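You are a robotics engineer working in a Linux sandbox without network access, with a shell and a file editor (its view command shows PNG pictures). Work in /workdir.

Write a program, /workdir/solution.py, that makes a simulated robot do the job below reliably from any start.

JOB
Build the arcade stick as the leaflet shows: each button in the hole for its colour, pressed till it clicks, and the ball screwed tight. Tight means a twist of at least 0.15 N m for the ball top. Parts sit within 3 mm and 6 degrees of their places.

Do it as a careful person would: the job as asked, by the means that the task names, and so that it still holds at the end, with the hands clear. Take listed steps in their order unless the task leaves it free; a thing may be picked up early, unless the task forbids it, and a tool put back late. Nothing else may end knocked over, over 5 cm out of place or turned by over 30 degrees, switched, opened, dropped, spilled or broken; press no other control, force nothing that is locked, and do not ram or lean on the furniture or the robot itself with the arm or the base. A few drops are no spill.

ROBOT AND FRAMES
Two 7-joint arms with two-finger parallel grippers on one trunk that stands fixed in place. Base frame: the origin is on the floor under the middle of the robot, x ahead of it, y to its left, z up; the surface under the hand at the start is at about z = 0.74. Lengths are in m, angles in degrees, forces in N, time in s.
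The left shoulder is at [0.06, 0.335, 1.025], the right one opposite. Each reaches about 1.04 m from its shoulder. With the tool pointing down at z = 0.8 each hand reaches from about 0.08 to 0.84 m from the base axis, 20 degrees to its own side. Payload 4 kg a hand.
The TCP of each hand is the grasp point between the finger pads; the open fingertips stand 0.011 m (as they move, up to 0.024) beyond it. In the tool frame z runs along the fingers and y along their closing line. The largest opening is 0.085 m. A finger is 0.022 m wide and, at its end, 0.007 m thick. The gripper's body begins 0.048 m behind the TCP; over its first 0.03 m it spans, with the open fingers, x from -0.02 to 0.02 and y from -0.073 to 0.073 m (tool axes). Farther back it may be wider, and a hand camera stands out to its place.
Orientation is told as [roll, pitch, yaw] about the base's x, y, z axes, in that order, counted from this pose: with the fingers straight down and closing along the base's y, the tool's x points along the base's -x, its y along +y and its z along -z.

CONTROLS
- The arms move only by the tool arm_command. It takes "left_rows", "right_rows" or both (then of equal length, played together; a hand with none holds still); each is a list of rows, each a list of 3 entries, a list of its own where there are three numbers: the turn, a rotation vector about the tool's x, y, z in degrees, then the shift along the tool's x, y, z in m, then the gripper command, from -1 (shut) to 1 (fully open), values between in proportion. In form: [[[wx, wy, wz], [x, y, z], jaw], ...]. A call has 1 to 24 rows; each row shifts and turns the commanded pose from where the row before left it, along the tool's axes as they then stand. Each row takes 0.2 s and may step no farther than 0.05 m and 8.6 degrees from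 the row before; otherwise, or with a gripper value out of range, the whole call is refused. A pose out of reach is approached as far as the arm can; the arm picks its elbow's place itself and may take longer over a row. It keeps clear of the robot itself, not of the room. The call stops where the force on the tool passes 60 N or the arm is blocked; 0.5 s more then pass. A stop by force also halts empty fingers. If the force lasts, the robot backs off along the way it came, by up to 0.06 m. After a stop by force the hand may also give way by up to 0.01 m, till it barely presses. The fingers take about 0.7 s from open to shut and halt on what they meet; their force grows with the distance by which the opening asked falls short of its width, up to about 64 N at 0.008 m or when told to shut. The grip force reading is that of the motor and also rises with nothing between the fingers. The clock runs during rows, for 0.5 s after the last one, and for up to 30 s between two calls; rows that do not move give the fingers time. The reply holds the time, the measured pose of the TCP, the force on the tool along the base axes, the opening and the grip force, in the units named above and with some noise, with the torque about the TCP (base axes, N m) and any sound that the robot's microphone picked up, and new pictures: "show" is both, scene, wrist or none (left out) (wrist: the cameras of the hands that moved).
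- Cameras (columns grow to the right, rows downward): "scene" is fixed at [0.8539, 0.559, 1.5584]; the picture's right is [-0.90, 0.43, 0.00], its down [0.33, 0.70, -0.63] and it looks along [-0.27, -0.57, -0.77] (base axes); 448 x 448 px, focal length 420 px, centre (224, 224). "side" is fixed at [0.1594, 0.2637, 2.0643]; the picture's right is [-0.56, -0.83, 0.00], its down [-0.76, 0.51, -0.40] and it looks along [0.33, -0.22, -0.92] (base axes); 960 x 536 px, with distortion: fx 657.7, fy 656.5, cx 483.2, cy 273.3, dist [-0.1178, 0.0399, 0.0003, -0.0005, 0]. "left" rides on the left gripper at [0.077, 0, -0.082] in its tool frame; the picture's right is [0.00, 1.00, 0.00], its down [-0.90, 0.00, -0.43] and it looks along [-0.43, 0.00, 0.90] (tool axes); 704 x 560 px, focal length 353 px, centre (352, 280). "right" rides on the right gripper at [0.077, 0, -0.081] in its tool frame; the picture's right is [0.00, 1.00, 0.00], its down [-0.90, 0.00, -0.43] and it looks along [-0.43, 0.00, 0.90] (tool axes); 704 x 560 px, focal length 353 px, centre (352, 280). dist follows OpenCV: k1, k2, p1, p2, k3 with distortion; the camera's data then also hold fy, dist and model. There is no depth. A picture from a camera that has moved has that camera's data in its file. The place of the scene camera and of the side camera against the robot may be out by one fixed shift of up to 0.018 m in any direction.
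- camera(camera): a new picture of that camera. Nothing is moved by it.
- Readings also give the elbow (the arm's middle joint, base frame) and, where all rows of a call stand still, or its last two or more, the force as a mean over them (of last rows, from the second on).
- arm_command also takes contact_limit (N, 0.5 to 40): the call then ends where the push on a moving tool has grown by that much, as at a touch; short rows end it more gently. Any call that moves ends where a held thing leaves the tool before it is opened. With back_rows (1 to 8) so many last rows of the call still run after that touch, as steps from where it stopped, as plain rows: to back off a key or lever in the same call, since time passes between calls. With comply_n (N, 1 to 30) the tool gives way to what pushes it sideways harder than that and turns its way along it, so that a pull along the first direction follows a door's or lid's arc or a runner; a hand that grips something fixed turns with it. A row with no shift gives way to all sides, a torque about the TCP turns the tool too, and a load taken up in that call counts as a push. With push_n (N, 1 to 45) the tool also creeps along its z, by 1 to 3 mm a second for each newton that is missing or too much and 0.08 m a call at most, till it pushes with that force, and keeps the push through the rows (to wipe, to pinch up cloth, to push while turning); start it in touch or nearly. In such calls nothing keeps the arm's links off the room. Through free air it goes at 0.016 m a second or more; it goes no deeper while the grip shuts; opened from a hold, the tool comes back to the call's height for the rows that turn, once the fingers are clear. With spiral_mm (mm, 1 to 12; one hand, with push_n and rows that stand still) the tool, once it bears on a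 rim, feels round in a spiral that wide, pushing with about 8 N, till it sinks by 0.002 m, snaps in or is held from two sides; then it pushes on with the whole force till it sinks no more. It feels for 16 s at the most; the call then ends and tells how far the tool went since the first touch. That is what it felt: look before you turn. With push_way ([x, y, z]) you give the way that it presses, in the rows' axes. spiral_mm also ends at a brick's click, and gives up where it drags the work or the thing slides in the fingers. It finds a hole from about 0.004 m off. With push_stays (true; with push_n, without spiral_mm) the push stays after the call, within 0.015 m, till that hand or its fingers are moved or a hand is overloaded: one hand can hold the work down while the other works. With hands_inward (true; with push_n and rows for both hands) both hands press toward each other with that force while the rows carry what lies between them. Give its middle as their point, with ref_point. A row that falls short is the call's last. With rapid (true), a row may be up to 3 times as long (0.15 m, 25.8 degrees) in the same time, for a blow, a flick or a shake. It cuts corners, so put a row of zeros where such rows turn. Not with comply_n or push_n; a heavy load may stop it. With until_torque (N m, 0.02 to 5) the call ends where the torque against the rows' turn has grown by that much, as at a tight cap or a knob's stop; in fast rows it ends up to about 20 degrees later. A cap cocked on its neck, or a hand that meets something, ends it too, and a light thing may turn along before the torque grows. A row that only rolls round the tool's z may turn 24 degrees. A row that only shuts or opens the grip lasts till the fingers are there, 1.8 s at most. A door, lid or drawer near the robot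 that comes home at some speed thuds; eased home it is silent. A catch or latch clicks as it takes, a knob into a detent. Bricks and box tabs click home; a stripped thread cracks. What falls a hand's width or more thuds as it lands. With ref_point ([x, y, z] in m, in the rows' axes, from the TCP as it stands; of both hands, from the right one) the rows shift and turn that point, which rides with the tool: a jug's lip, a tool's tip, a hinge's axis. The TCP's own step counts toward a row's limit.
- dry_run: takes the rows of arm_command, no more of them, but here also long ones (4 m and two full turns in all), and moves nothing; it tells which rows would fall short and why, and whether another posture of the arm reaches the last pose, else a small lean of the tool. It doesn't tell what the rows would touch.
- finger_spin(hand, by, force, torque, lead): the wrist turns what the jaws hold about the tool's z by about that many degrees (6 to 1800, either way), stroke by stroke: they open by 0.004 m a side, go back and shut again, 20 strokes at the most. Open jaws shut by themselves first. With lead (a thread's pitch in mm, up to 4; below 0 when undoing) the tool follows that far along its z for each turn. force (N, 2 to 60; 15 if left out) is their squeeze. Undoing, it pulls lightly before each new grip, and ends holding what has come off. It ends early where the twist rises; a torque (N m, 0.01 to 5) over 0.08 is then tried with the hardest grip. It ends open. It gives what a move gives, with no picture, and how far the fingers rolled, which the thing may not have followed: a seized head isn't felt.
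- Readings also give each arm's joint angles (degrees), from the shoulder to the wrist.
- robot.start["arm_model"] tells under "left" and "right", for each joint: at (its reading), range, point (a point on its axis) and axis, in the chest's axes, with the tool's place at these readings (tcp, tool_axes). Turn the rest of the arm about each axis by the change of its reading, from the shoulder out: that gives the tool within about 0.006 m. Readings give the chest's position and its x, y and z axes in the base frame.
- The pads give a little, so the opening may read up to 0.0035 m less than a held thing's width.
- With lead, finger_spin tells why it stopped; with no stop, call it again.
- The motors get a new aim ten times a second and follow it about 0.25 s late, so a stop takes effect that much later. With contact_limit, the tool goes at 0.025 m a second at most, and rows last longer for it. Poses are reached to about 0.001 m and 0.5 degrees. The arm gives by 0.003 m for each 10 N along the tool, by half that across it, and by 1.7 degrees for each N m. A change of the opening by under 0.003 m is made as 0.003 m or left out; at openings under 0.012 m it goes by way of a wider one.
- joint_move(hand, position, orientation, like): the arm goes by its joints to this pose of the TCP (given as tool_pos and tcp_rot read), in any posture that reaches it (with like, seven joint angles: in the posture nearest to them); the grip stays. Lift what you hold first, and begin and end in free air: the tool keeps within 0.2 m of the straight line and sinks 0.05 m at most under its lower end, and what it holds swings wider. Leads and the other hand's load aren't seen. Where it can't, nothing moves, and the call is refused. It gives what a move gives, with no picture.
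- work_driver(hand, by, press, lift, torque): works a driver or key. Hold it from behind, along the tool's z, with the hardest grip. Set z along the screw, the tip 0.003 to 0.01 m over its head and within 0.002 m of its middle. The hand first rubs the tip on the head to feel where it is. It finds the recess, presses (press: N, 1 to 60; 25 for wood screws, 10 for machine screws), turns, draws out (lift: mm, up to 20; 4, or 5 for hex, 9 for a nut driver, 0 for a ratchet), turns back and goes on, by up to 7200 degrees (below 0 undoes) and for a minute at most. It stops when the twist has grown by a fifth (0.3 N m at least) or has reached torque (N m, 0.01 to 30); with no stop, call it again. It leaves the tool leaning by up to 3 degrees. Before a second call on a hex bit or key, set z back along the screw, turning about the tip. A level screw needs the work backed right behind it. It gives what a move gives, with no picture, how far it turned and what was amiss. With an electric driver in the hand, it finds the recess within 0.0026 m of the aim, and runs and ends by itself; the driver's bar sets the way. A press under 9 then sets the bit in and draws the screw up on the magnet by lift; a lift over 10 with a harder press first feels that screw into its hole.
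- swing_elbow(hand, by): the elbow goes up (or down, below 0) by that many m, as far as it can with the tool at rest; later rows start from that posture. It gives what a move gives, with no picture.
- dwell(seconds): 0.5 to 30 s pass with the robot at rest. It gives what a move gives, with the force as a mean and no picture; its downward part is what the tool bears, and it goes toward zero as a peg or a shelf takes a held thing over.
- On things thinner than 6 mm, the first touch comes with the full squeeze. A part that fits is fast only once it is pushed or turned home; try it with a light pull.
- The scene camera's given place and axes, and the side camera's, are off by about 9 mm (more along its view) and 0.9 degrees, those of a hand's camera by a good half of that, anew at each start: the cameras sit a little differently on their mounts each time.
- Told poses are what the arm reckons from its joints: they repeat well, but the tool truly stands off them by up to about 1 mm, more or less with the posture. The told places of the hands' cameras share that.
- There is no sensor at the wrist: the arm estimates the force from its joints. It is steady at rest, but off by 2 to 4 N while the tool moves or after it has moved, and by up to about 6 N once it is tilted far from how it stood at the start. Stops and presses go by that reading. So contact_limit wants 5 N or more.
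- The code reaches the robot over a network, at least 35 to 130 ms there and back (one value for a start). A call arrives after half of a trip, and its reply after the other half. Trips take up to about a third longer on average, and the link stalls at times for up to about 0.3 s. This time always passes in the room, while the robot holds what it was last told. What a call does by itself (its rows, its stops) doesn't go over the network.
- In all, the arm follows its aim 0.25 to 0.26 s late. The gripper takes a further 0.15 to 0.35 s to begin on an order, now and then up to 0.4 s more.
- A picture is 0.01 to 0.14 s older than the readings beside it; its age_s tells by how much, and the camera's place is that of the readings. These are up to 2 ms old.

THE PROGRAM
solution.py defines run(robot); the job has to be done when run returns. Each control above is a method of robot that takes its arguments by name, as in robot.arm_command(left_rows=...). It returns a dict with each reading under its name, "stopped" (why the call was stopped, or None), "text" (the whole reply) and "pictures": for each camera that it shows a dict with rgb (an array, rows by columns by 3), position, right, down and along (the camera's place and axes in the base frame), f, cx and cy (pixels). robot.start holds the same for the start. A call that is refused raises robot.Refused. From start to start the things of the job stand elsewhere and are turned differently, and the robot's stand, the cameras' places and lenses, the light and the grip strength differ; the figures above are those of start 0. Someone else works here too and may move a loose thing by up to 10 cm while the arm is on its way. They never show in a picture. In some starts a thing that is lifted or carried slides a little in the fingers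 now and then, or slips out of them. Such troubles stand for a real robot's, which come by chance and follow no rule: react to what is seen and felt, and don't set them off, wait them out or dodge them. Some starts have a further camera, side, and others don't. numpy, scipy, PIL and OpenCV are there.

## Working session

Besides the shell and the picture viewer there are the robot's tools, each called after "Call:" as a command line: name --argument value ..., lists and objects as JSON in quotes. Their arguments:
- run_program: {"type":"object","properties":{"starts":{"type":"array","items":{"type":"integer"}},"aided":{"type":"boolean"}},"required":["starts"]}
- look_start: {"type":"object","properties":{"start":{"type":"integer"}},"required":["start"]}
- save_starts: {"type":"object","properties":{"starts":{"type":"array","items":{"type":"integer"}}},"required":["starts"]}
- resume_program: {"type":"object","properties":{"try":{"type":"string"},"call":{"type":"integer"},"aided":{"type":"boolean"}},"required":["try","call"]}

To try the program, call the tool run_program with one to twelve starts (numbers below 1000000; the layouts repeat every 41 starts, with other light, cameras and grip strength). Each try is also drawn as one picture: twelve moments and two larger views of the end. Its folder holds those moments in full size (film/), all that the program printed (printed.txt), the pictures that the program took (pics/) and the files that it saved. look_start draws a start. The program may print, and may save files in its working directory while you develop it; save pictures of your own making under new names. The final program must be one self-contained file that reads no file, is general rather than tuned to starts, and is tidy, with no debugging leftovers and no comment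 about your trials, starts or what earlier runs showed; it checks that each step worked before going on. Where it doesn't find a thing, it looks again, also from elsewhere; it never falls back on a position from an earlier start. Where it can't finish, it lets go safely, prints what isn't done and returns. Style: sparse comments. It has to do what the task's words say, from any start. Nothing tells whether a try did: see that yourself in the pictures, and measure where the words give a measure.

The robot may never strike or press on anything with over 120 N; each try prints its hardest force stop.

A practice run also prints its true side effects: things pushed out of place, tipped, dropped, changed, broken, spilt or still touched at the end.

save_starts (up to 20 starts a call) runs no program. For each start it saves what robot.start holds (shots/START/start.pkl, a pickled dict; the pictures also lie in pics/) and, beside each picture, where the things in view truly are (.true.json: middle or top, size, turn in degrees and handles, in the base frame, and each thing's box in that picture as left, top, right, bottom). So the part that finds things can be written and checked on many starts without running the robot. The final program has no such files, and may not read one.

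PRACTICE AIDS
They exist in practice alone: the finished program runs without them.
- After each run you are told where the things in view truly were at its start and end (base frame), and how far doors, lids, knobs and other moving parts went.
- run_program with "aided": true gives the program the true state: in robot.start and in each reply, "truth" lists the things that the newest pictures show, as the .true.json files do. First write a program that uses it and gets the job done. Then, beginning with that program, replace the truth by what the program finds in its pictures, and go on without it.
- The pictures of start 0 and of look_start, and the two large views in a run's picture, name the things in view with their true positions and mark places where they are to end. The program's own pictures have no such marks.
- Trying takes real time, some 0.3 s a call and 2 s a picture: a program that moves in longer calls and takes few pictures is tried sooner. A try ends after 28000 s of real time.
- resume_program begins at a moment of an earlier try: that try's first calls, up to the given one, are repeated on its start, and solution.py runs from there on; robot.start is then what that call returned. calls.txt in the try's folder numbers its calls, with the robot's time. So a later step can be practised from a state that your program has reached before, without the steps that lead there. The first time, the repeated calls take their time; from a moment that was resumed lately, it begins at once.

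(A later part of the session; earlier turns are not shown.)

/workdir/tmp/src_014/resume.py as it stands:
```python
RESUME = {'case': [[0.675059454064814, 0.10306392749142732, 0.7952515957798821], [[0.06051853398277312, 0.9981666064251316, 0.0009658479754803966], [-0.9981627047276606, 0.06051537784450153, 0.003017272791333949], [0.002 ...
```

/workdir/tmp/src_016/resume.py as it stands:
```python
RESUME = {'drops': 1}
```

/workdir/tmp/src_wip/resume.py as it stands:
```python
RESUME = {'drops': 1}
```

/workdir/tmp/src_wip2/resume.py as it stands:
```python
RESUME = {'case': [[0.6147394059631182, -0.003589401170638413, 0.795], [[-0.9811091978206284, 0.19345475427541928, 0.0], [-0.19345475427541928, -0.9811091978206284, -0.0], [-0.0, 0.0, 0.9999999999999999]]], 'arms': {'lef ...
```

Call:
run_program --starts '[22,23,24,25,26,27,28,30,31,33]'

```text
start 22: the program crashed; ended at 130 s after 96 calls; force stops 0; side effects: none; picture: runs/024_start22/film.png
truly, at the start (base frame, m): arcade stick middle [0.652, 0.121, 0.785], turned -8.0 degrees; shaft sleeve middle [0.67, 0.459, 0.757], turned 94.0 degrees; dust washer middle [0.674, 0.399, 0.757], turned 94.0 degrees; arcade button middle [0.665, -0.255, 0.758], turned 90.0 degrees; arcade button middle [0.6, -0.125, 0.758], turned 90.0 degrees; arcade button middle [0.736, -0.141, 0.758], turned 175.0 degrees; arcade button middle [0.725, -0.264, 0.758], turned -18.0 degrees; arcade button middle [0.6, -0.255, 0.758], turned 90.0 degrees; arcade button middle [0.601, -0.204, 0.758], turned -90.0 degrees; arcade button middle [0.665, -0.125, 0.758], turned 90.0 degrees; arcade button middle [0.748, -0.199, 0.758], turned -41.0 degrees; small arcade button middle [0.59, 0.456, 0.758],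 turned 94.0 degrees; small arcade button middle [0.691, 0.337, 0.758], turned 133.0 degrees; ball top middle [0.627, 0.317, 0.76], turned 58.0 degrees; bottom letter boxes door middle [0.597, -0.506, 1.07], turned to 0.0 degrees (shut 0.0, open 105.0); lever parts tray middle [0.634, 0.401, 0.75], turned -86.0 degrees
truly, at the end (base frame, m): arcade stick middle [0.652, 0.121, 0.785], turned -8.0 degrees; shaft sleeve middle [0.67, 0.459, 0.757], turned 94.0 degrees; dust washer middle [0.674, 0.399, 0.757], turned 94.0 degrees; arcade button middle [0.665, -0.255, 0.758], turned 90.0 degrees; arcade button middle [0.6, -0.125, 0.758], turned 90.0 degrees; arcade button middle [0.736, -0.141, 0.758], turned 175.0 degrees; arcade button middle [0.725, -0.264, 0.758], turned -18.0 degrees; arcade button middle [0.6, -0.255, 0.758], turned 90.0 degrees; arcade button middle [0.601, -0.204, 0.758], turned -90.0 degrees; arcade button middle [0.665, -0.125, 0.758], turned 90.0 degrees; arcade button middle [0.748, -0.199, 0.758], turned -41.0 degrees; small arcade button middle [0.559, 0.258, 0.753], turned -51.0 degrees; small arcade button middle [0.691, 0.337, 0.758], turned 133.0 degrees; ball top middle [0.628, 0.317, 0.761], turned 60.0 degrees; bottom letter boxes door middle [0.597, -0.506, 1.07], turned to 0.0 degrees (shut 0.0, open 105.0); network plug middle [0.616, -0.382, 0.746], turned 90.0 degrees
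truly, parts that move: bottom letter boxes door turns from 0 (shut) to 105 (open) degrees: 0 at the start, 0 to 0 on the way, 0 at the end
The white small button in hole 9: dropped on purpose.
The white small button in hole 9: it is no longer where it was.
Traceback (most recent call last):
  File "solution.py", line 1459, in run
    if not job.complete(step):
           ~~~~~~~~~~~~^^^^^^
  File "solution.py", line 227, in go_on
    if not whole(step):
           ~~~~~^^^^^^
  File "solution.py", line 1438, in complete
    self.carry_out(step)
    ~~~~~~~~~~~~~~^^^^^^
  File "solution.py", line 1419, in carry_out
    self.bring(step)
    ~~~~~~~~~~^^^^^^
  File "solution.py", line 1323, in bring
    plan = self.choose(step)
  File "solution.py", line 1177, in choose
    for poses, parts, views in chain(*reversed(looks) if self.fallen else looks):
                               ~~~~~^^^^^^^^^^^^^^^^^^^^^^^^^^^^^^^^^^^^^^^^^^^^
  File "solution.py", line 1126, in search
    note('  fresh', *places, DEV['weights'])  #DEV
    ~~~~^^^^^^^^^^^^^^^^^^^^^^^^^^^^^^^^^^^^
  File "solution.py", line 177, in note
    print(*[('%.2f' % x if isinstance(x, float) else np.array2string(x, precision=4 if abs(x).max() < 1.2 and x.size == 3 and x[2] > 0.7 else 2, floatmode='fixed') if isinstance(x, np.ndarray) else x) for x in a], file=f)
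                                                                                       ~~~~~~~~~~^^
ValueError: zero-size array to reduction operation maximum which has no identity

start 23: the program ran to its end; ended at 429 s after 344 calls; force stops 0; side effects: none; picture: runs/024_start23/film.png
truly, at the start (base frame, m): arcade stick middle [0.651, 0.038, 0.785], turned 9.0 degrees; shaft sleeve middle [0.695, 0.355, 0.757], turned 90.0 degrees; dust washer middle [0.695, 0.295, 0.757], turned 90.0 degrees; arcade button middle [0.657, -0.356, 0.758], turned 16.0 degrees; arcade button middle [0.608, -0.203, 0.758], turned -33.0 degrees; arcade button middle [0.73, -0.225, 0.758], turned 90.0 degrees; arcade button middle [0.6, -0.29, 0.758], turned 90.0 degrees; arcade button middle [0.6, -0.355, 0.758], turned 90.0 degrees; arcade button middle [0.718, -0.344, 0.758], turned 156.0 degrees; arcade button middle [0.674, -0.242, 0.758], turned -172.0 degrees; arcade button middle [0.73, -0.29, 0.758], turned 90.0 degrees; small arcade button middle [0.615, 0.358, 0.758], turned 90.0 degrees; small arcade button middle [0.63, 0.292, 0.758], turned -75.0 degrees; ball top middle [0.727, 0.238, 0.76], turned 27.0 degrees; lever parts tray middle [0.655, 0.3, 0.75], turned -90.0 degrees; bottom letter boxes door middle [0.597, -0.606, 1.07], turned to 0.0 degrees (shut 0.0, open 105.0)
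truly, at the end (base frame, m): arcade stick middle [0.651, 0.038, 0.785], turned 9.0 degrees; shaft sleeve middle [0.695, 0.355, 0.757], turned 90.0 degrees; dust washer middle [0.695, 0.295, 0.757], turned 90.0 degrees; arcade button middle [0.657, -0.356, 0.758], turned 16.0 degrees; arcade button middle [0.677, 0.061, 0.791], turned 45.0 degrees; arcade button middle [0.73, -0.225, 0.758], turned 90.0 degrees; arcade button middle [0.6, -0.29, 0.758], turned 90.0 degrees; arcade button middle [0.6, -0.355, 0.758], turned 90.0 degrees; arcade button middle [0.718, -0.344, 0.758], turned 156.0 degrees; arcade button middle [0.647, 0.042, 0.791], turned -160.0 degrees; arcade button middle [0.73, -0.29, 0.758], turned 90.0 degrees; small arcade button middle [0.523, 0.092, 0.791], turned 76.0 degrees; small arcade button middle [0.562, 0.099, 0.791], turned -88.0 degrees; ball top middle [0.727, 0.238, 0.76], turned 27.0 degrees; bottom letter boxes door middle [0.597, -0.606, 1.07], turned to 0.0 degrees (shut 0.0, open 105.0); network plug middle [0.616, -0.438, 0.746], turned 90.0 degrees
truly, parts that move: bottom letter boxes door turns from 0 (shut) to 105 (open) degrees: 0 at the start, 0 to 0 on the way, 0 at the end
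The white small button in hole 9: dropped on purpose.
The orange small button in hole 10: dropped on purpose.
The blue button in hole 1: dropped on purpose.
The yellow button in hole 2: dropped on purpose.

start 24: the program crashed; ended at 485 s after 336 calls; force stops 0; side effects: none; picture: runs/024_start24/film.png
truly, at the start (base frame, m): arcade stick middle [0.687, 0.015, 0.785], turned -87.0 degrees; shaft sleeve middle [0.72, 0.354, 0.757], turned 94.0 degrees; dust washer middle [0.724, 0.294, 0.757], turned 94.0 degrees; arcade button middle [0.665, -0.355, 0.758], turned 90.0 degrees; arcade button middle [0.656, -0.213, 0.758], turned 86.0 degrees; arcade button middle [0.731, -0.342, 0.758], turned 94.0 degrees; arcade button middle [0.598, -0.257, 0.758], turned 4.0 degrees; arcade button middle [0.6, -0.355, 0.758], turned 90.0 degrees; arcade button middle [0.665, -0.29, 0.758], turned 90.0 degrees; arcade button middle [0.726, -0.216, 0.758], turned 146.0 degrees; arcade button middle [0.744, -0.286, 0.758], turned -51.0 degrees; small arcade button middle [0.64, 0.351, 0.758], turned 94.0 degrees; small arcade button middle [0.727, 0.241, 0.758], turned -137.0 degrees; ball top middle [0.649, 0.301, 0.76], turned -24.0 degrees; bottom letter boxes door middle [0.597, -0.606, 1.07], turned to 0.0 degrees (shut 0.0, open 105.0); button tray middle [0.665, -0.29, 0.744], turned -90.0 degrees
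truly, at the end (base frame, m): arcade stick middle [0.687, 0.015, 0.785], turned -87.0 degrees; shaft sleeve middle [0.722, 0.355, 0.757], turned 92.0 degrees; dust washer middle [0.726, 0.296, 0.757], turned 94.0 degrees; arcade button middle [0.665, -0.355, 0.758], turned 90.0 degrees; arcade button middle [0.656, -0.213, 0.758], turned 86.0 degrees; arcade button middle [0.731, -0.342, 0.758], turned 94.0 degrees; arcade button middle [0.598, -0.257, 0.758], turned 4.0 degrees; arcade button middle [0.6, -0.355, 0.758], turned 90.0 degrees; arcade button middle [0.665, -0.29, 0.758], turned 90.0 degrees; arcade button middle [0.726, -0.216, 0.758], turned 146.0 degrees; arcade button middle [0.744, -0.286, 0.758], turned -51.0 degrees; small arcade button middle [0.705, 0.369, 0.759], turned -99.0 degrees; small arcade button middle [0.739, 0.183, 0.754], turned 171.0 degrees; ball top middle [0.651, 0.302, 0.76], turned -24.0 degrees; button tray middle [0.665, -0.29, 0.744], turned -90.0 degrees; teal t-shirt middle [0.679, 0.533, 0.781], its own corners (two of the hem, then the upper outer ends) [[0.744, 0.533, 0.746], [0.683, 0.531, 0.746], [0.645, 0.627, 0.746], [0.73, 0.452, 0.746]], the middle of its top edge [0.604, 0.562, 0.751], 18% lying open
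truly, parts that move: bottom letter boxes door turns from 0 (shut) to 105 (open) degrees: 0 at the start, 0 to 0 on the way, 0 at the end
The white small button in hole 9: dropped on purpose.
The white small button in hole 9: the fingers met something.
The white small button in hole 9: the fingers met something.
The white small button in hole 9: the fingers met something.
The white small button in hole 9: the fingers met something.
The white small button in hole 9: the fingers met something.
The white small button in hole 9: the fingers met something.
The orange small button in hole 10: dropped on purpose.
The orange small button in hole 10: it is no longer where it was.
The orange small button in hole 10: the hand met something.
The orange small button in hole 10: it is no longer where it was.
The orange small button in hole 10: it was not found within reach.
Traceback (most recent call last):
  File "solution.py", line 1459, in run
    if not job.complete(step):
           ~~~~~~~~~~~~^^^^^^
  File "solution.py", line 227, in go_on
    if not whole(step):
           ~~~~~^^^^^^
  File "solution.py", line 1438, in complete
    self.carry_out(step)
    ~~~~~~~~~~~~~~^^^^^^
  File "solution.py", line 1419, in carry_out
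    self.bring(step)
    ~~~~~~~~~~^^^^^^
  File "solution.py", line 1323, in bring
    plan = self.choose(step)
  File "solution.py", line 1177, in choose
    for poses, parts, views in chain(*reversed(looks) if self.fallen else looks):
                               ~~~~~^^^^^^^^^^^^^^^^^^^^^^^^^^^^^^^^^^^^^^^^^^^^
  File "solution.py", line 1126, in search
    note('  fresh', *places, DEV['weights'])  #DEV
    ~~~~^^^^^^^^^^^^^^^^^^^^^^^^^^^^^^^^^^^^
  File "solution.py", line 177, in note
    print(*[('%.2f' % x if isinstance(x, float) else np.array2string(x, precision=4 if abs(x).max() < 1.2 and x.size == 3 and x[2] > 0.7 else 2, floatmode='fixed') if isinstance(x, np.ndarray) else x) for x in a], file=f)
                                                                                       ~~~~~~~~~~^^
ValueError: zero-size array to reduction operation maximum which has no identity

start 25: the program crashed; ended at 800 s after 513 calls; force stops 0; side effects: none; picture: runs/024_start25/film.png
truly, at the start (base frame, m): arcade stick middle [0.7, 0.106, 0.785], turned -98.0 degrees; shaft sleeve middle [0.695, 0.455, 0.757], turned 90.0 degrees; dust washer middle [0.695, 0.395, 0.757], turned 90.0 degrees; arcade button middle [0.651, -0.257, 0.758], turned -171.0 degrees; arcade button middle [0.635, -0.116, 0.758], turned 123.0 degrees; arcade button middle [0.74, -0.106, 0.758], turned -70.0 degrees; arcade button middle [0.748, -0.242, 0.758], turned 18.0 degrees; arcade button middle [0.6, -0.255, 0.758], turned 90.0 degrees; arcade button middle [0.665, -0.19, 0.758], turned 90.0 degrees; arcade button middle [0.6, -0.173, 0.758], turned 88.0 degrees; arcade button middle [0.73, -0.19, 0.758], turned 90.0 degrees; small arcade button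 middle [0.615, 0.458, 0.758], turned 90.0 degrees; small arcade button middle [0.615, 0.402, 0.758], turned 90.0 degrees; ball top middle [0.727, 0.316, 0.761], turned -40.0 degrees; bottom letter boxes door middle [0.597, -0.506, 1.07], turned to 0.0 degrees (shut 0.0, open 105.0); lever parts tray middle [0.655, 0.4, 0.75], turned -90.0 degrees
truly, at the end (base frame, m): arcade stick middle [0.7, 0.106, 0.785], turned -98.0 degrees; shaft sleeve middle [0.701, 0.195, 0.808], turned 73.0 degrees; dust washer middle [0.7, 0.194, 0.796], turned 72.0 degrees; arcade button middle [0.651, -0.257, 0.758], turned -171.0 degrees; arcade button middle [0.635, -0.116, 0.758], turned 123.0 degrees; arcade button middle [0.74, -0.106, 0.758], turned -70.0 degrees; arcade button middle [0.748, -0.242, 0.758], turned 18.0 degrees; arcade button middle [0.6, -0.255, 0.758], turned 90.0 degrees; arcade button middle [0.665, -0.19, 0.758], turned 90.0 degrees; arcade button middle [0.6, -0.173, 0.758], turned 88.0 degrees; arcade button middle [0.73, -0.19, 0.758], turned 90.0 degrees; small arcade button middle [0.79, 0.212, 0.791], turned 68.0 degrees; small arcade button middle [0.613, 0.401, 0.758], turned 93.0 degrees; ball top middle [0.77, 0.311, 0.756], turned -64.0 degrees; button tray middle [0.665, -0.19, 0.744], turned -90.0 degrees; bottom letter boxes door middle [0.597, -0.506, 1.07], turned to 0.0 degrees (shut 0.0, open 105.0)
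truly, parts that move: bottom letter boxes door turns from 0 (shut) to 105 (open) degrees: 0 at the start, 0 to 0 on the way, 0 at the end
The white small button in hole 9: dropped on purpose.
The red ball top: dropped on purpose.
The red ball top: it did not go in.
The red ball top: it did not go in.
The red ball top: it did not go in.
The red ball top: it did not go in.
Traceback (most recent call last):
  File "solution.py", line 1459, in run
    if not job.complete(step):
           ~~~~~~~~~~~~^^^^^^
  File "solution.py", line 227, in go_on
    if not whole(step):
           ~~~~~^^^^^^
  File "solution.py", line 1438, in complete
    self.carry_out(step)
    ~~~~~~~~~~~~~~^^^^^^
  File "solution.py", line 1419, in carry_out
    self.bring(step)
    ~~~~~~~~~~^^^^^^
  File "solution.py", line 1323, in bring
    plan = self.choose(step)
  File "solution.py", line 1177, in choose
    for poses, parts, views in chain(*reversed(looks) if self.fallen else looks):
                               ~~~~~^^^^^^^^^^^^^^^^^^^^^^^^^^^^^^^^^^^^^^^^^^^^
  File "solution.py", line 1126, in search
    note('  fresh', *places, DEV['weights'])  #DEV
    ~~~~^^^^^^^^^^^^^^^^^^^^^^^^^^^^^^^^^^^^
  File "solution.py", line 177, in note
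    print(*[('%.2f' % x if isinstance(x, float) else np.array2string(x, precision=4 if abs(x).max() < 1.2 and x.size == 3 and x[2] > 0.7 else 2, floatmode='fixed') if isinstance(x, np.ndarray) else x) for x in a], file=f)
                                                                                       ~~~~~~~~~~^^
ValueError: zero-size array to reduction operation maximum which has no identity

start 26: the program ran to its end; ended at 686 s after 491 calls; force stops 0; side effects: none; picture: runs/024_start26/film.png
truly, at the start (base frame, m): arcade stick middle [0.759, 0.005, 0.785], turned -80.0 degrees; shaft sleeve middle [0.745, 0.355, 0.757], turned 90.0 degrees; dust washer middle [0.745, 0.295, 0.757], turned 90.0 degrees; arcade button middle [0.745, -0.358, 0.758], turned -23.0 degrees; arcade button middle [0.65, -0.225, 0.758], turned 90.0 degrees; arcade button middle [0.801, -0.218, 0.758], turned -58.0 degrees; arcade button middle [0.65, -0.29, 0.758], turned 90.0 degrees; arcade button middle [0.65, -0.355, 0.758], turned 90.0 degrees; arcade button middle [0.715, -0.29, 0.758], turned 90.0 degrees; arcade button middle [0.715, -0.225, 0.758], turned 90.0 degrees; arcade button middle [0.78, -0.29, 0.758], turned 90.0 degrees; small arcade button middle [0.665, 0.358, 0.758], turned 90.0 degrees; small arcade button middle [0.714, 0.229, 0.758], turned 102.0 degrees; ball top middle [0.662, 0.243, 0.76], turned -88.0 degrees; bottom letter boxes door middle [0.647, -0.606, 1.07], turned to 0.0 degrees (shut 0.0, open 105.0); network plug middle [0.666, -0.438, 0.746], turned 90.0 degrees
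truly, at the end (base frame, m): arcade stick middle [0.759, 0.005, 0.785], turned -80.0 degrees; shaft sleeve middle [0.745, 0.355, 0.757], turned 90.0 degrees; dust washer middle [0.715, 0.282, 0.745], turned 111.0 degrees; arcade button middle [0.762, 0.009, 0.791], turned 54.0 degrees; arcade button middle [0.787, -0.092, 0.799], turned 75.0 degrees; arcade button middle [0.801, -0.218, 0.758], turned -58.0 degrees; arcade button middle [0.65, -0.29, 0.758], turned 90.0 degrees; arcade button middle [0.65, -0.355, 0.758], turned 90.0 degrees; arcade button middle [0.712, -0.29, 0.758], turned 88.0 degrees; arcade button middle [0.715, -0.225, 0.758], turned 90.0 degrees; arcade button middle [0.782, -0.021, 0.791], turned 107.0 degrees; small arcade button middle [0.812, 0.133, 0.791], turned 49.0 degrees; small arcade button middle [0.819, 0.094, 0.791], turned 34.0 degrees; ball top middle [0.662, 0.243, 0.76], turned -88.0 degrees; bottom letter boxes door middle [0.647, -0.606, 1.07], turned to 0.0 degrees (shut 0.0, open 105.0); network plug middle [0.666, -0.438, 0.746], turned 90.0 degrees
truly, parts that move: bottom letter boxes door turns from 0 (shut) to 105 (open) degrees: 0 at the start, 0 to 0 on the way, 0 at the end
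The white small button in hole 9: dropped on purpose.
The orange small button in hole 10: dropped on purpose.
The blue button in hole 1: dropped on purpose.
The yellow button in hole 2: dropped on purpose.

start 27: the program crashed; ended at 546 s after 378 calls; force stops 0; side effects: as orange on the floor; picture: runs/024_start27/film.png
truly, at the start (base frame, m): arcade stick middle [0.608, 0.11, 0.785], turned 178.0 degrees; shaft sleeve middle [0.645, 0.455, 0.757], turned 90.0 degrees; dust washer middle [0.645, 0.395, 0.757], turned 90.0 degrees; arcade button middle [0.692, -0.264, 0.758], turned 41.0 degrees; arcade button middle [0.561, -0.109, 0.758], turned 63.0 degrees; arcade button middle [0.68, -0.125, 0.758], turned 90.0 degrees; arcade button middle [0.55, -0.19, 0.758], turned 90.0 degrees; arcade button middle [0.55, -0.255, 0.758], turned 90.0 degrees; arcade button middle [0.629, -0.256, 0.758], turned -161.0 degrees; arcade button middle [0.633, -0.109, 0.758], turned -88.0 degrees; arcade button middle [0.68, -0.19, 0.758], turned 90.0 degrees; small arcade button middle [0.565, 0.458, 0.758], turned 90.0 degrees; small arcade button middle [0.565, 0.402, 0.758], turned 90.0 degrees; ball top middle [0.658, 0.321, 0.76], turned -50.0 degrees; bottom letter boxes door middle [0.547, -0.506, 1.07], turned to 0.0 degrees (shut 0.0, open 105.0); button tray middle [0.615, -0.19, 0.744], turned -90.0 degrees
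truly, at the end (base frame, m): arcade stick middle [0.608, 0.11, 0.785], turned 178.0 degrees; shaft sleeve middle [0.645, 0.455, 0.757], turned 90.0 degrees; dust washer middle [0.645, 0.395, 0.757], turned 90.0 degrees; arcade button middle [0.692, -0.264, 0.758], turned 41.0 degrees; arcade button middle [0.561, -0.109, 0.758], turned 63.0 degrees; arcade button middle [0.68, -0.125, 0.758], turned 90.0 degrees; arcade button middle [0.55, -0.19, 0.758], turned 90.0 degrees; arcade button middle [0.55, -0.255, 0.758], turned 90.0 degrees; arcade button middle [0.629, -0.256, 0.758], turned -161.0 degrees; arcade button middle [0.633, -0.109, 0.758], turned -88.0 degrees; arcade button middle [0.68, -0.19, 0.758], turned 90.0 degrees; small arcade button middle [0.724, 0.032, 0.791], turned 60.0 degrees; small arcade button middle [0.294, 0.195, 0.013], turned 139.0 degrees; ball top middle [0.658, 0.321, 0.76], turned -50.0 degrees; bottom letter boxes door middle [0.547, -0.506, 1.07], turned to 0.0 degrees (shut 0.0, open 105.0); network plug middle [0.566, -0.382, 0.746], turned 90.0 degrees
truly, parts that move: bottom letter boxes door turns from 0 (shut) to 105 (open) degrees: 0 at the start, 0 to 0 on the way, 0 at the end
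The white small button in hole 9: it is no longer where it was.
The white small button in hole 9: dropped on purpose.
The orange small button in hole 10: dropped on purpose.
The orange small button in hole 10: the fingers met something.
The orange small button in hole 10: it could not be stood up.
The orange small button in hole 10: the left arm was stopped: stopped in row 4 (left hand): the held thing left the tool; the commanded pose is now the measured one.
Traceback (most recent call last):
  File "solution.py", line 1459, in run
    if not job.complete(step):
           ~~~~~~~~~~~~^^^^^^
  File "solution.py", line 227, in go_on
    if not whole(step):
           ~~~~~^^^^^^
  File "solution.py", line 1438, in complete
    self.carry_out(step)
    ~~~~~~~~~~~~~~^^^^^^
  File "solution.py", line 1419, in carry_out
    self.bring(step)
    ~~~~~~~~~~^^^^^^
  File "solution.py", line 1323, in bring
    plan = self.choose(step)
  File "solution.py", line 1177, in choose
    for poses, parts, views in chain(*reversed(looks) if self.fallen else looks):
                               ~~~~~^^^^^^^^^^^^^^^^^^^^^^^^^^^^^^^^^^^^^^^^^^^^
  File "solution.py", line 1126, in search
    note('  fresh', *places, DEV['weights'])  #DEV
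    ~~~~^^^^^^^^^^^^^^^^^^^^^^^^^^^^^^^^^^^^
  File "solution.py", line 177, in note
    print(*[('%.2f' % x if isinstance(x, float) else np.array2string(x, precision=4 if abs(x).max() < 1.2 and x.size == 3 and x[2] > 0.7 else 2, floatmode='fixed') if isinstance(x, np.ndarray) else x) for x in a], file=f)
                                                                                       ~~~~~~~~~~^^
ValueError: zero-size array to reduction operation maximum which has no identity

start 28: the program crashed; ended at 133 s after 88 calls; force stops 0; side effects: none; picture: runs/024_start28/film.png
truly, at the start (base frame, m): arcade stick middle [0.675, 0.067, 0.785], turned -88.0 degrees; shaft sleeve middle [0.745, 0.405, 0.757], turned 90.0 degrees; dust washer middle [0.745, 0.345, 0.757], turned 90.0 degrees; arcade button middle [0.748, -0.316, 0.758], turned -27.0 degrees; arcade button middle [0.659, -0.159, 0.758], turned -139.0 degrees; arcade button middle [0.78, -0.175, 0.758], turned 90.0 degrees; arcade button middle [0.65, -0.24, 0.758], turned 90.0 degrees; arcade button middle [0.653, -0.314, 0.758], turned -91.0 degrees; arcade button middle [0.715, -0.24, 0.758], turned 90.0 degrees; arcade button middle [0.715, -0.175, 0.758], turned 90.0 degrees; arcade button middle [0.774, -0.262, 0.758], turned 77.0 degrees; small arcade button middle [0.665, 0.408, 0.758], turned 90.0 degrees; small arcade button middle [0.682, 0.322, 0.758], turned 163.0 degrees; ball top middle [0.741, 0.268, 0.76], turned -115.0 degrees; bottom letter boxes door middle [0.647, -0.556, 1.07], turned to 0.0 degrees (shut 0.0, open 105.0); network plug middle [0.666, -0.388, 0.746], turned 90.0 degrees
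truly, at the end (base frame, m): arcade stick middle [0.675, 0.067, 0.785], turned -88.0 degrees; shaft sleeve middle [0.745, 0.405, 0.757], turned 90.0 degrees; dust washer middle [0.745, 0.345, 0.757], turned 90.0 degrees; arcade button middle [0.748, -0.316, 0.758], turned -27.0 degrees; arcade button middle [0.659, -0.159, 0.758], turned -139.0 degrees; arcade button middle [0.78, -0.175, 0.758], turned 90.0 degrees; arcade button middle [0.65, -0.24, 0.758], turned 90.0 degrees; arcade button middle [0.653, -0.314, 0.758], turned -91.0 degrees; arcade button middle [0.715, -0.24, 0.758], turned 90.0 degrees; arcade button middle [0.715, -0.175, 0.758], turned 90.0 degrees; arcade button middle [0.774, -0.262, 0.758], turned 77.0 degrees; small arcade button middle [0.684, 0.232, 0.753], turned -59.0 degrees; small arcade button middle [0.682, 0.322, 0.758], turned 163.0 degrees; ball top middle [0.742, 0.268, 0.76], turned -115.0 degrees; bottom letter boxes door middle [0.647, -0.556, 1.07], turned to 0.0 degrees (shut 0.0, open 105.0); network plug middle [0.666, -0.388, 0.746], turned 90.0 degrees
truly, parts that move: bottom letter boxes door turns from 0 (shut) to 105 (open) degrees: 0 at the start, 0 to 0 on the way, 0 at the end
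The white small button in hole 9: dropped on purpose.
The white small button in hole 9: it is no longer where it was.
Traceback (most recent call last):
  File "solution.py", line 1459, in run
    if not job.complete(step):
           ~~~~~~~~~~~~^^^^^^
  File "solution.py", line 227, in go_on
    if not whole(step):
           ~~~~~^^^^^^
  File "solution.py", line 1438, in complete
    self.carry_out(step)
    ~~~~~~~~~~~~~~^^^^^^
  File "solution.py", line 1419, in carry_out
    self.bring(step)
    ~~~~~~~~~~^^^^^^
  File "solution.py", line 1323, in bring
    plan = self.choose(step)
  File "solution.py", line 1177, in choose
    for poses, parts, views in chain(*reversed(looks) if self.fallen else looks):
                               ~~~~~^^^^^^^^^^^^^^^^^^^^^^^^^^^^^^^^^^^^^^^^^^^^
  File "solution.py", line 1126, in search
    note('  fresh', *places, DEV['weights'])  #DEV
    ~~~~^^^^^^^^^^^^^^^^^^^^^^^^^^^^^^^^^^^^
  File "solution.py", line 177, in note
    print(*[('%.2f' % x if isinstance(x, float) else np.array2string(x, precision=4 if abs(x).max() < 1.2 and x.size == 3 and x[2] > 0.7 else 2, floatmode='fixed') if isinstance(x, np.ndarray) else x) for x in a], file=f)
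                                                                                       ~~~~~~~~~~^^
ValueError: zero-size array to reduction operation maximum which has no identity

start 30: the program ran to its end; ended at 943 s after 595 calls; force stops 0; side effects: none; picture: runs/024_start30/film.png
truly, at the start (base frame, m): arcade stick middle [0.61, 0.004, 0.785], turned -89.0 degrees; shaft sleeve middle [0.645, 0.355, 0.757], turned 90.0 degrees; dust washer middle [0.645, 0.295, 0.757], turned 90.0 degrees; arcade button middle [0.603, -0.302, 0.758], turned 93.0 degrees; arcade button middle [0.55, -0.225, 0.758], turned 90.0 degrees; arcade button middle [0.695, -0.218, 0.758], turned -127.0 degrees; arcade button middle [0.55, -0.29, 0.758], turned 90.0 degrees; arcade button middle [0.55, -0.355, 0.758], turned 90.0 degrees; arcade button middle [0.69, -0.285, 0.758], turned -143.0 degrees; arcade button middle [0.615, -0.225, 0.758], turned 90.0 degrees; arcade button middle [0.669, -0.348, 0.758], turned 49.0 degrees; small arcade button middle [0.565, 0.358, 0.758], turned 90.0 degrees; small arcade button middle [0.632, 0.235, 0.758], turned 160.0 degrees; ball top middle [0.563, 0.282, 0.76], turned -46.0 degrees; bottom letter boxes door middle [0.547, -0.606, 1.07], turned to 0.0 degrees (shut 0.0, open 105.0); button tray middle [0.615, -0.29, 0.744], turned -90.0 degrees
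truly, at the end (base frame, m): arcade stick middle [0.61, 0.004, 0.785], turned -89.0 degrees; shaft sleeve middle [0.597, 0.092, 0.808], turned 61.0 degrees; dust washer middle [0.597, 0.091, 0.796], turned 69.0 degrees; arcade button middle [0.603, -0.302, 0.758], turned 93.0 degrees; arcade button middle [0.55, -0.225, 0.758], turned 90.0 degrees; arcade button middle [0.695, -0.218, 0.758], turned -127.0 degrees; arcade button middle [0.55, -0.29, 0.758], turned 90.0 degrees; arcade button middle [0.55, -0.355, 0.758], turned 90.0 degrees; arcade button middle [0.69, -0.285, 0.758], turned -143.0 degrees; arcade button middle [0.615, -0.225, 0.758], turned 90.0 degrees; arcade button middle [0.669, -0.348, 0.758], turned 49.0 degrees; small arcade button middle [0.683, 0.123, 0.791], turned 63.0 degrees; small arcade button middle [0.632, 0.235, 0.758], turned 160.0 degrees; ball top middle [0.588, 0.225, 0.76], turned 101.0 degrees; bottom letter boxes door middle [0.547, -0.606, 1.07], turned to 0.0 degrees (shut 0.0, open 105.0); network plug middle [0.566, -0.438, 0.746], turned 90.0 degrees
truly, parts that move: bottom letter boxes door turns from 0 (shut) to 105 (open) degrees: 0 at the start, 0 to 0 on the way, 0 at the end
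The white small button in hole 9: dropped on purpose.
The red ball top: dropped on purpose.
The red ball top: it did not go in.
The red ball top: it did not go in.
The red ball top: it did not go in.
The red ball top: it did not go in.
The red ball top: it did not go in.
The red ball top: it did not go in.

start 31: the program ran to its end; ended at 434 s after 330 calls; force stops 0; side effects: none; picture: runs/024_start31/film.png
truly, at the start (base frame, m): arcade stick middle [0.593, -0.024, 0.785], turned 168.0 degrees; shaft sleeve middle [0.651, 0.35, 0.757], turned 84.0 degrees; dust washer middle [0.644, 0.291, 0.757], turned 84.0 degrees; arcade button middle [0.615, -0.355, 0.758], turned 90.0 degrees; arcade button middle [0.55, -0.225, 0.758], turned 90.0 degrees; arcade button middle [0.68, -0.225, 0.758], turned 90.0 degrees; arcade button middle [0.6, -0.296, 0.758], turned -16.0 degrees; arcade button middle [0.552, -0.366, 0.758], turned -15.0 degrees; arcade button middle [0.687, -0.375, 0.758], turned -12.0 degrees; arcade button middle [0.626, -0.233, 0.758], turned -38.0 degrees; arcade button middle [0.68, -0.29, 0.758], turned 90.0 degrees; small arcade button middle [0.572, 0.362, 0.758], turned 84.0 degrees; small arcade button middle [0.565, 0.307, 0.758], turned 84.0 degrees; ball top middle [0.624, 0.217, 0.76], turned -41.0 degrees; bottom letter boxes door middle [0.547, -0.606, 1.07], turned to 0.0 degrees (shut 0.0, open 105.0); button tray middle [0.615, -0.29, 0.744], turned -90.0 degrees
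truly, at the end (base frame, m): arcade stick middle [0.593, -0.024, 0.785], turned 168.0 degrees; shaft sleeve middle [0.681, -0.032, 0.808], turned 25.0 degrees; dust washer middle [0.636, 0.32, 0.745], turned 49.0 degrees; arcade button middle [0.596, -0.029, 0.791], turned 125.0 degrees; arcade button middle [0.55, -0.225, 0.758], turned 90.0 degrees; arcade button middle [0.68, -0.225, 0.758], turned 90.0 degrees; arcade button middle [0.6, -0.296, 0.758], turned -16.0 degrees; arcade button middle [0.552, -0.366, 0.758], turned -15.0 degrees; arcade button middle [0.687, -0.375, 0.758], turned -12.0 degrees; arcade button middle [0.631, -0.162, 0.756], turned -9.0 degrees; arcade button middle [0.68, -0.29, 0.758], turned 90.0 degrees; small arcade button middle [0.693, -0.122, 0.791], turned 30.0 degrees; small arcade button middle [0.565, 0.307, 0.758], turned 84.0 degrees; ball top middle [0.624, 0.217, 0.76], turned -41.0 degrees; bottom letter boxes door middle [0.547, -0.606, 1.07], turned to 0.0 degrees (shut 0.0, open 105.0); network plug middle [0.566, -0.438, 0.746], turned 90.0 degrees
truly, parts that move: bottom letter boxes door turns from 0 (shut) to 105 (open) degrees: 0 at the start, 0 to 0 on the way, 0 at the end
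The white small button in hole 9: dropped on purpose.
The white small button in hole 9: the fingers met something.
The blue button in hole 1: dropped on purpose.
The blue button in hole 1: it is no longer where it was.
The black sleeve: dropped on purpose.

start 33: the program ran to its end; ended at 460 s after 339 calls; force stops 0; side effects: none; picture: runs/024_start33/film.png
truly, at the start (base frame, m): arcade stick middle [0.691, 0.05, 0.785], turned -97.0 degrees; shaft sleeve middle [0.705, 0.406, 0.757], turned 88.0 degrees; dust washer middle [0.703, 0.346, 0.757], turned 88.0 degrees; arcade button middle [0.665, -0.305, 0.758], turned 90.0 degrees; arcade button middle [0.6, -0.175, 0.758], turned 90.0 degrees; arcade button middle [0.739, -0.151, 0.758], turned 171.0 degrees; arcade button middle [0.738, -0.285, 0.758], turned -91.0 degrees; arcade button middle [0.6, -0.305, 0.758], turned 90.0 degrees; arcade button middle [0.644, -0.25, 0.758], turned -45.0 degrees; arcade button middle [0.662, -0.165, 0.758], turned 13.0 degrees; arcade button middle [0.73, -0.24, 0.758], turned 90.0 degrees; small arcade button middle [0.626, 0.413, 0.758], turned 88.0 degrees; small arcade button middle [0.703, 0.27, 0.758], turned -51.0 degrees; ball top middle [0.641, 0.294, 0.76], turned 88.0 degrees; bottom letter boxes door middle [0.597, -0.556, 1.07], turned to 0.0 degrees (shut 0.0, open 105.0); network plug middle [0.616, -0.388, 0.746], turned 90.0 degrees
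truly, at the end (base frame, m): arcade stick middle [0.691, 0.05, 0.785], turned -97.0 degrees; shaft sleeve middle [0.69, 0.139, 0.808], turned 88.0 degrees; dust washer middle [0.69, 0.14, 0.796], turned 1.0 degrees; arcade button middle [0.665, -0.305, 0.758], turned 90.0 degrees; arcade button middle [0.6, -0.175, 0.758], turned 90.0 degrees; arcade button middle [0.739, -0.151, 0.758], turned 171.0 degrees; arcade button middle [0.738, -0.285, 0.758], turned -91.0 degrees; arcade button middle [0.6, -0.305, 0.758], turned 90.0 degrees; arcade button middle [0.644, -0.25, 0.758], turned -45.0 degrees; arcade button middle [0.662, -0.165, 0.758], turned 13.0 degrees; arcade button middle [0.73, -0.24, 0.758], turned 90.0 degrees; small arcade button middle [0.779, 0.158, 0.791], turned 69.0 degrees; small arcade button middle [0.774, 0.118, 0.791], turned 11.0 degrees; ball top middle [0.641, 0.294, 0.76], turned 88.0 degrees; bottom letter boxes door middle [0.597, -0.556, 1.07], turned to 0.0 degrees (shut 0.0, open 105.0); network plug middle [0.616, -0.388, 0.746], turned 90.0 degrees
truly, parts that move: bottom letter boxes door turns from 0 (shut) to 105 (open) degrees: 0 at the start, 0 to 0 on the way, 0 at the end
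The white small button in hole 9: dropped on purpose.
The orange small button in hole 10: dropped on purpose.
The black dust washer: dropped on purpose.
```

```bash
cd /workdir; ls; ls runs | tail -30; wc -l src/*; cat src/resume.py; cat build.sh
```

```text
__pycache__
build.sh
lib0.py
pics
runs
shots
solution.py
src
start0
tmp
022_start13
022_start15
022_start17
022_start18
022_start2
022_start20
022_start5
022_start8
023_start22
023_start23
023_start24
023_start25
023_start26
023_start27
023_start28
023_start29
023_start30
023_start31
023_start32
023_start33
024_start22
024_start23
024_start24
024_start25
024_start26
024_start27
024_start28
024_start30
024_start31
024_start33
  170 src/a_core.py
  392 src/b_view.py
  224 src/c_arm.py
   93 src/d_plan.py
  107 src/dev.py
  476 src/e_job.py
    1 src/resume.py
 1463 total
RESUME = {'seed': 1, 'lottery': [([0, 1, 2, 3], [0, 1, 2, 3]), ([0, 1, 2, 3], [0, 1, 2, 3]), ([0, 2, 10], [0, 2, 10]), ([0, 1, 10, 11], [0, 1, 11]), ([0, 10, 11, 12], [0, 12])]}
#!/bin/bash
# ./build.sh [final]
cd /workdir
if [ "$1" = final ]; then cat src/[a-e]_*.py | grep -v '#DEV$' > solution.py
else cat src/a_*.py src/resume.py src/dev.py src/[b-e]_*.py > solution.py; fi
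python -m py_compile solution.py && wc -l solution.py
```

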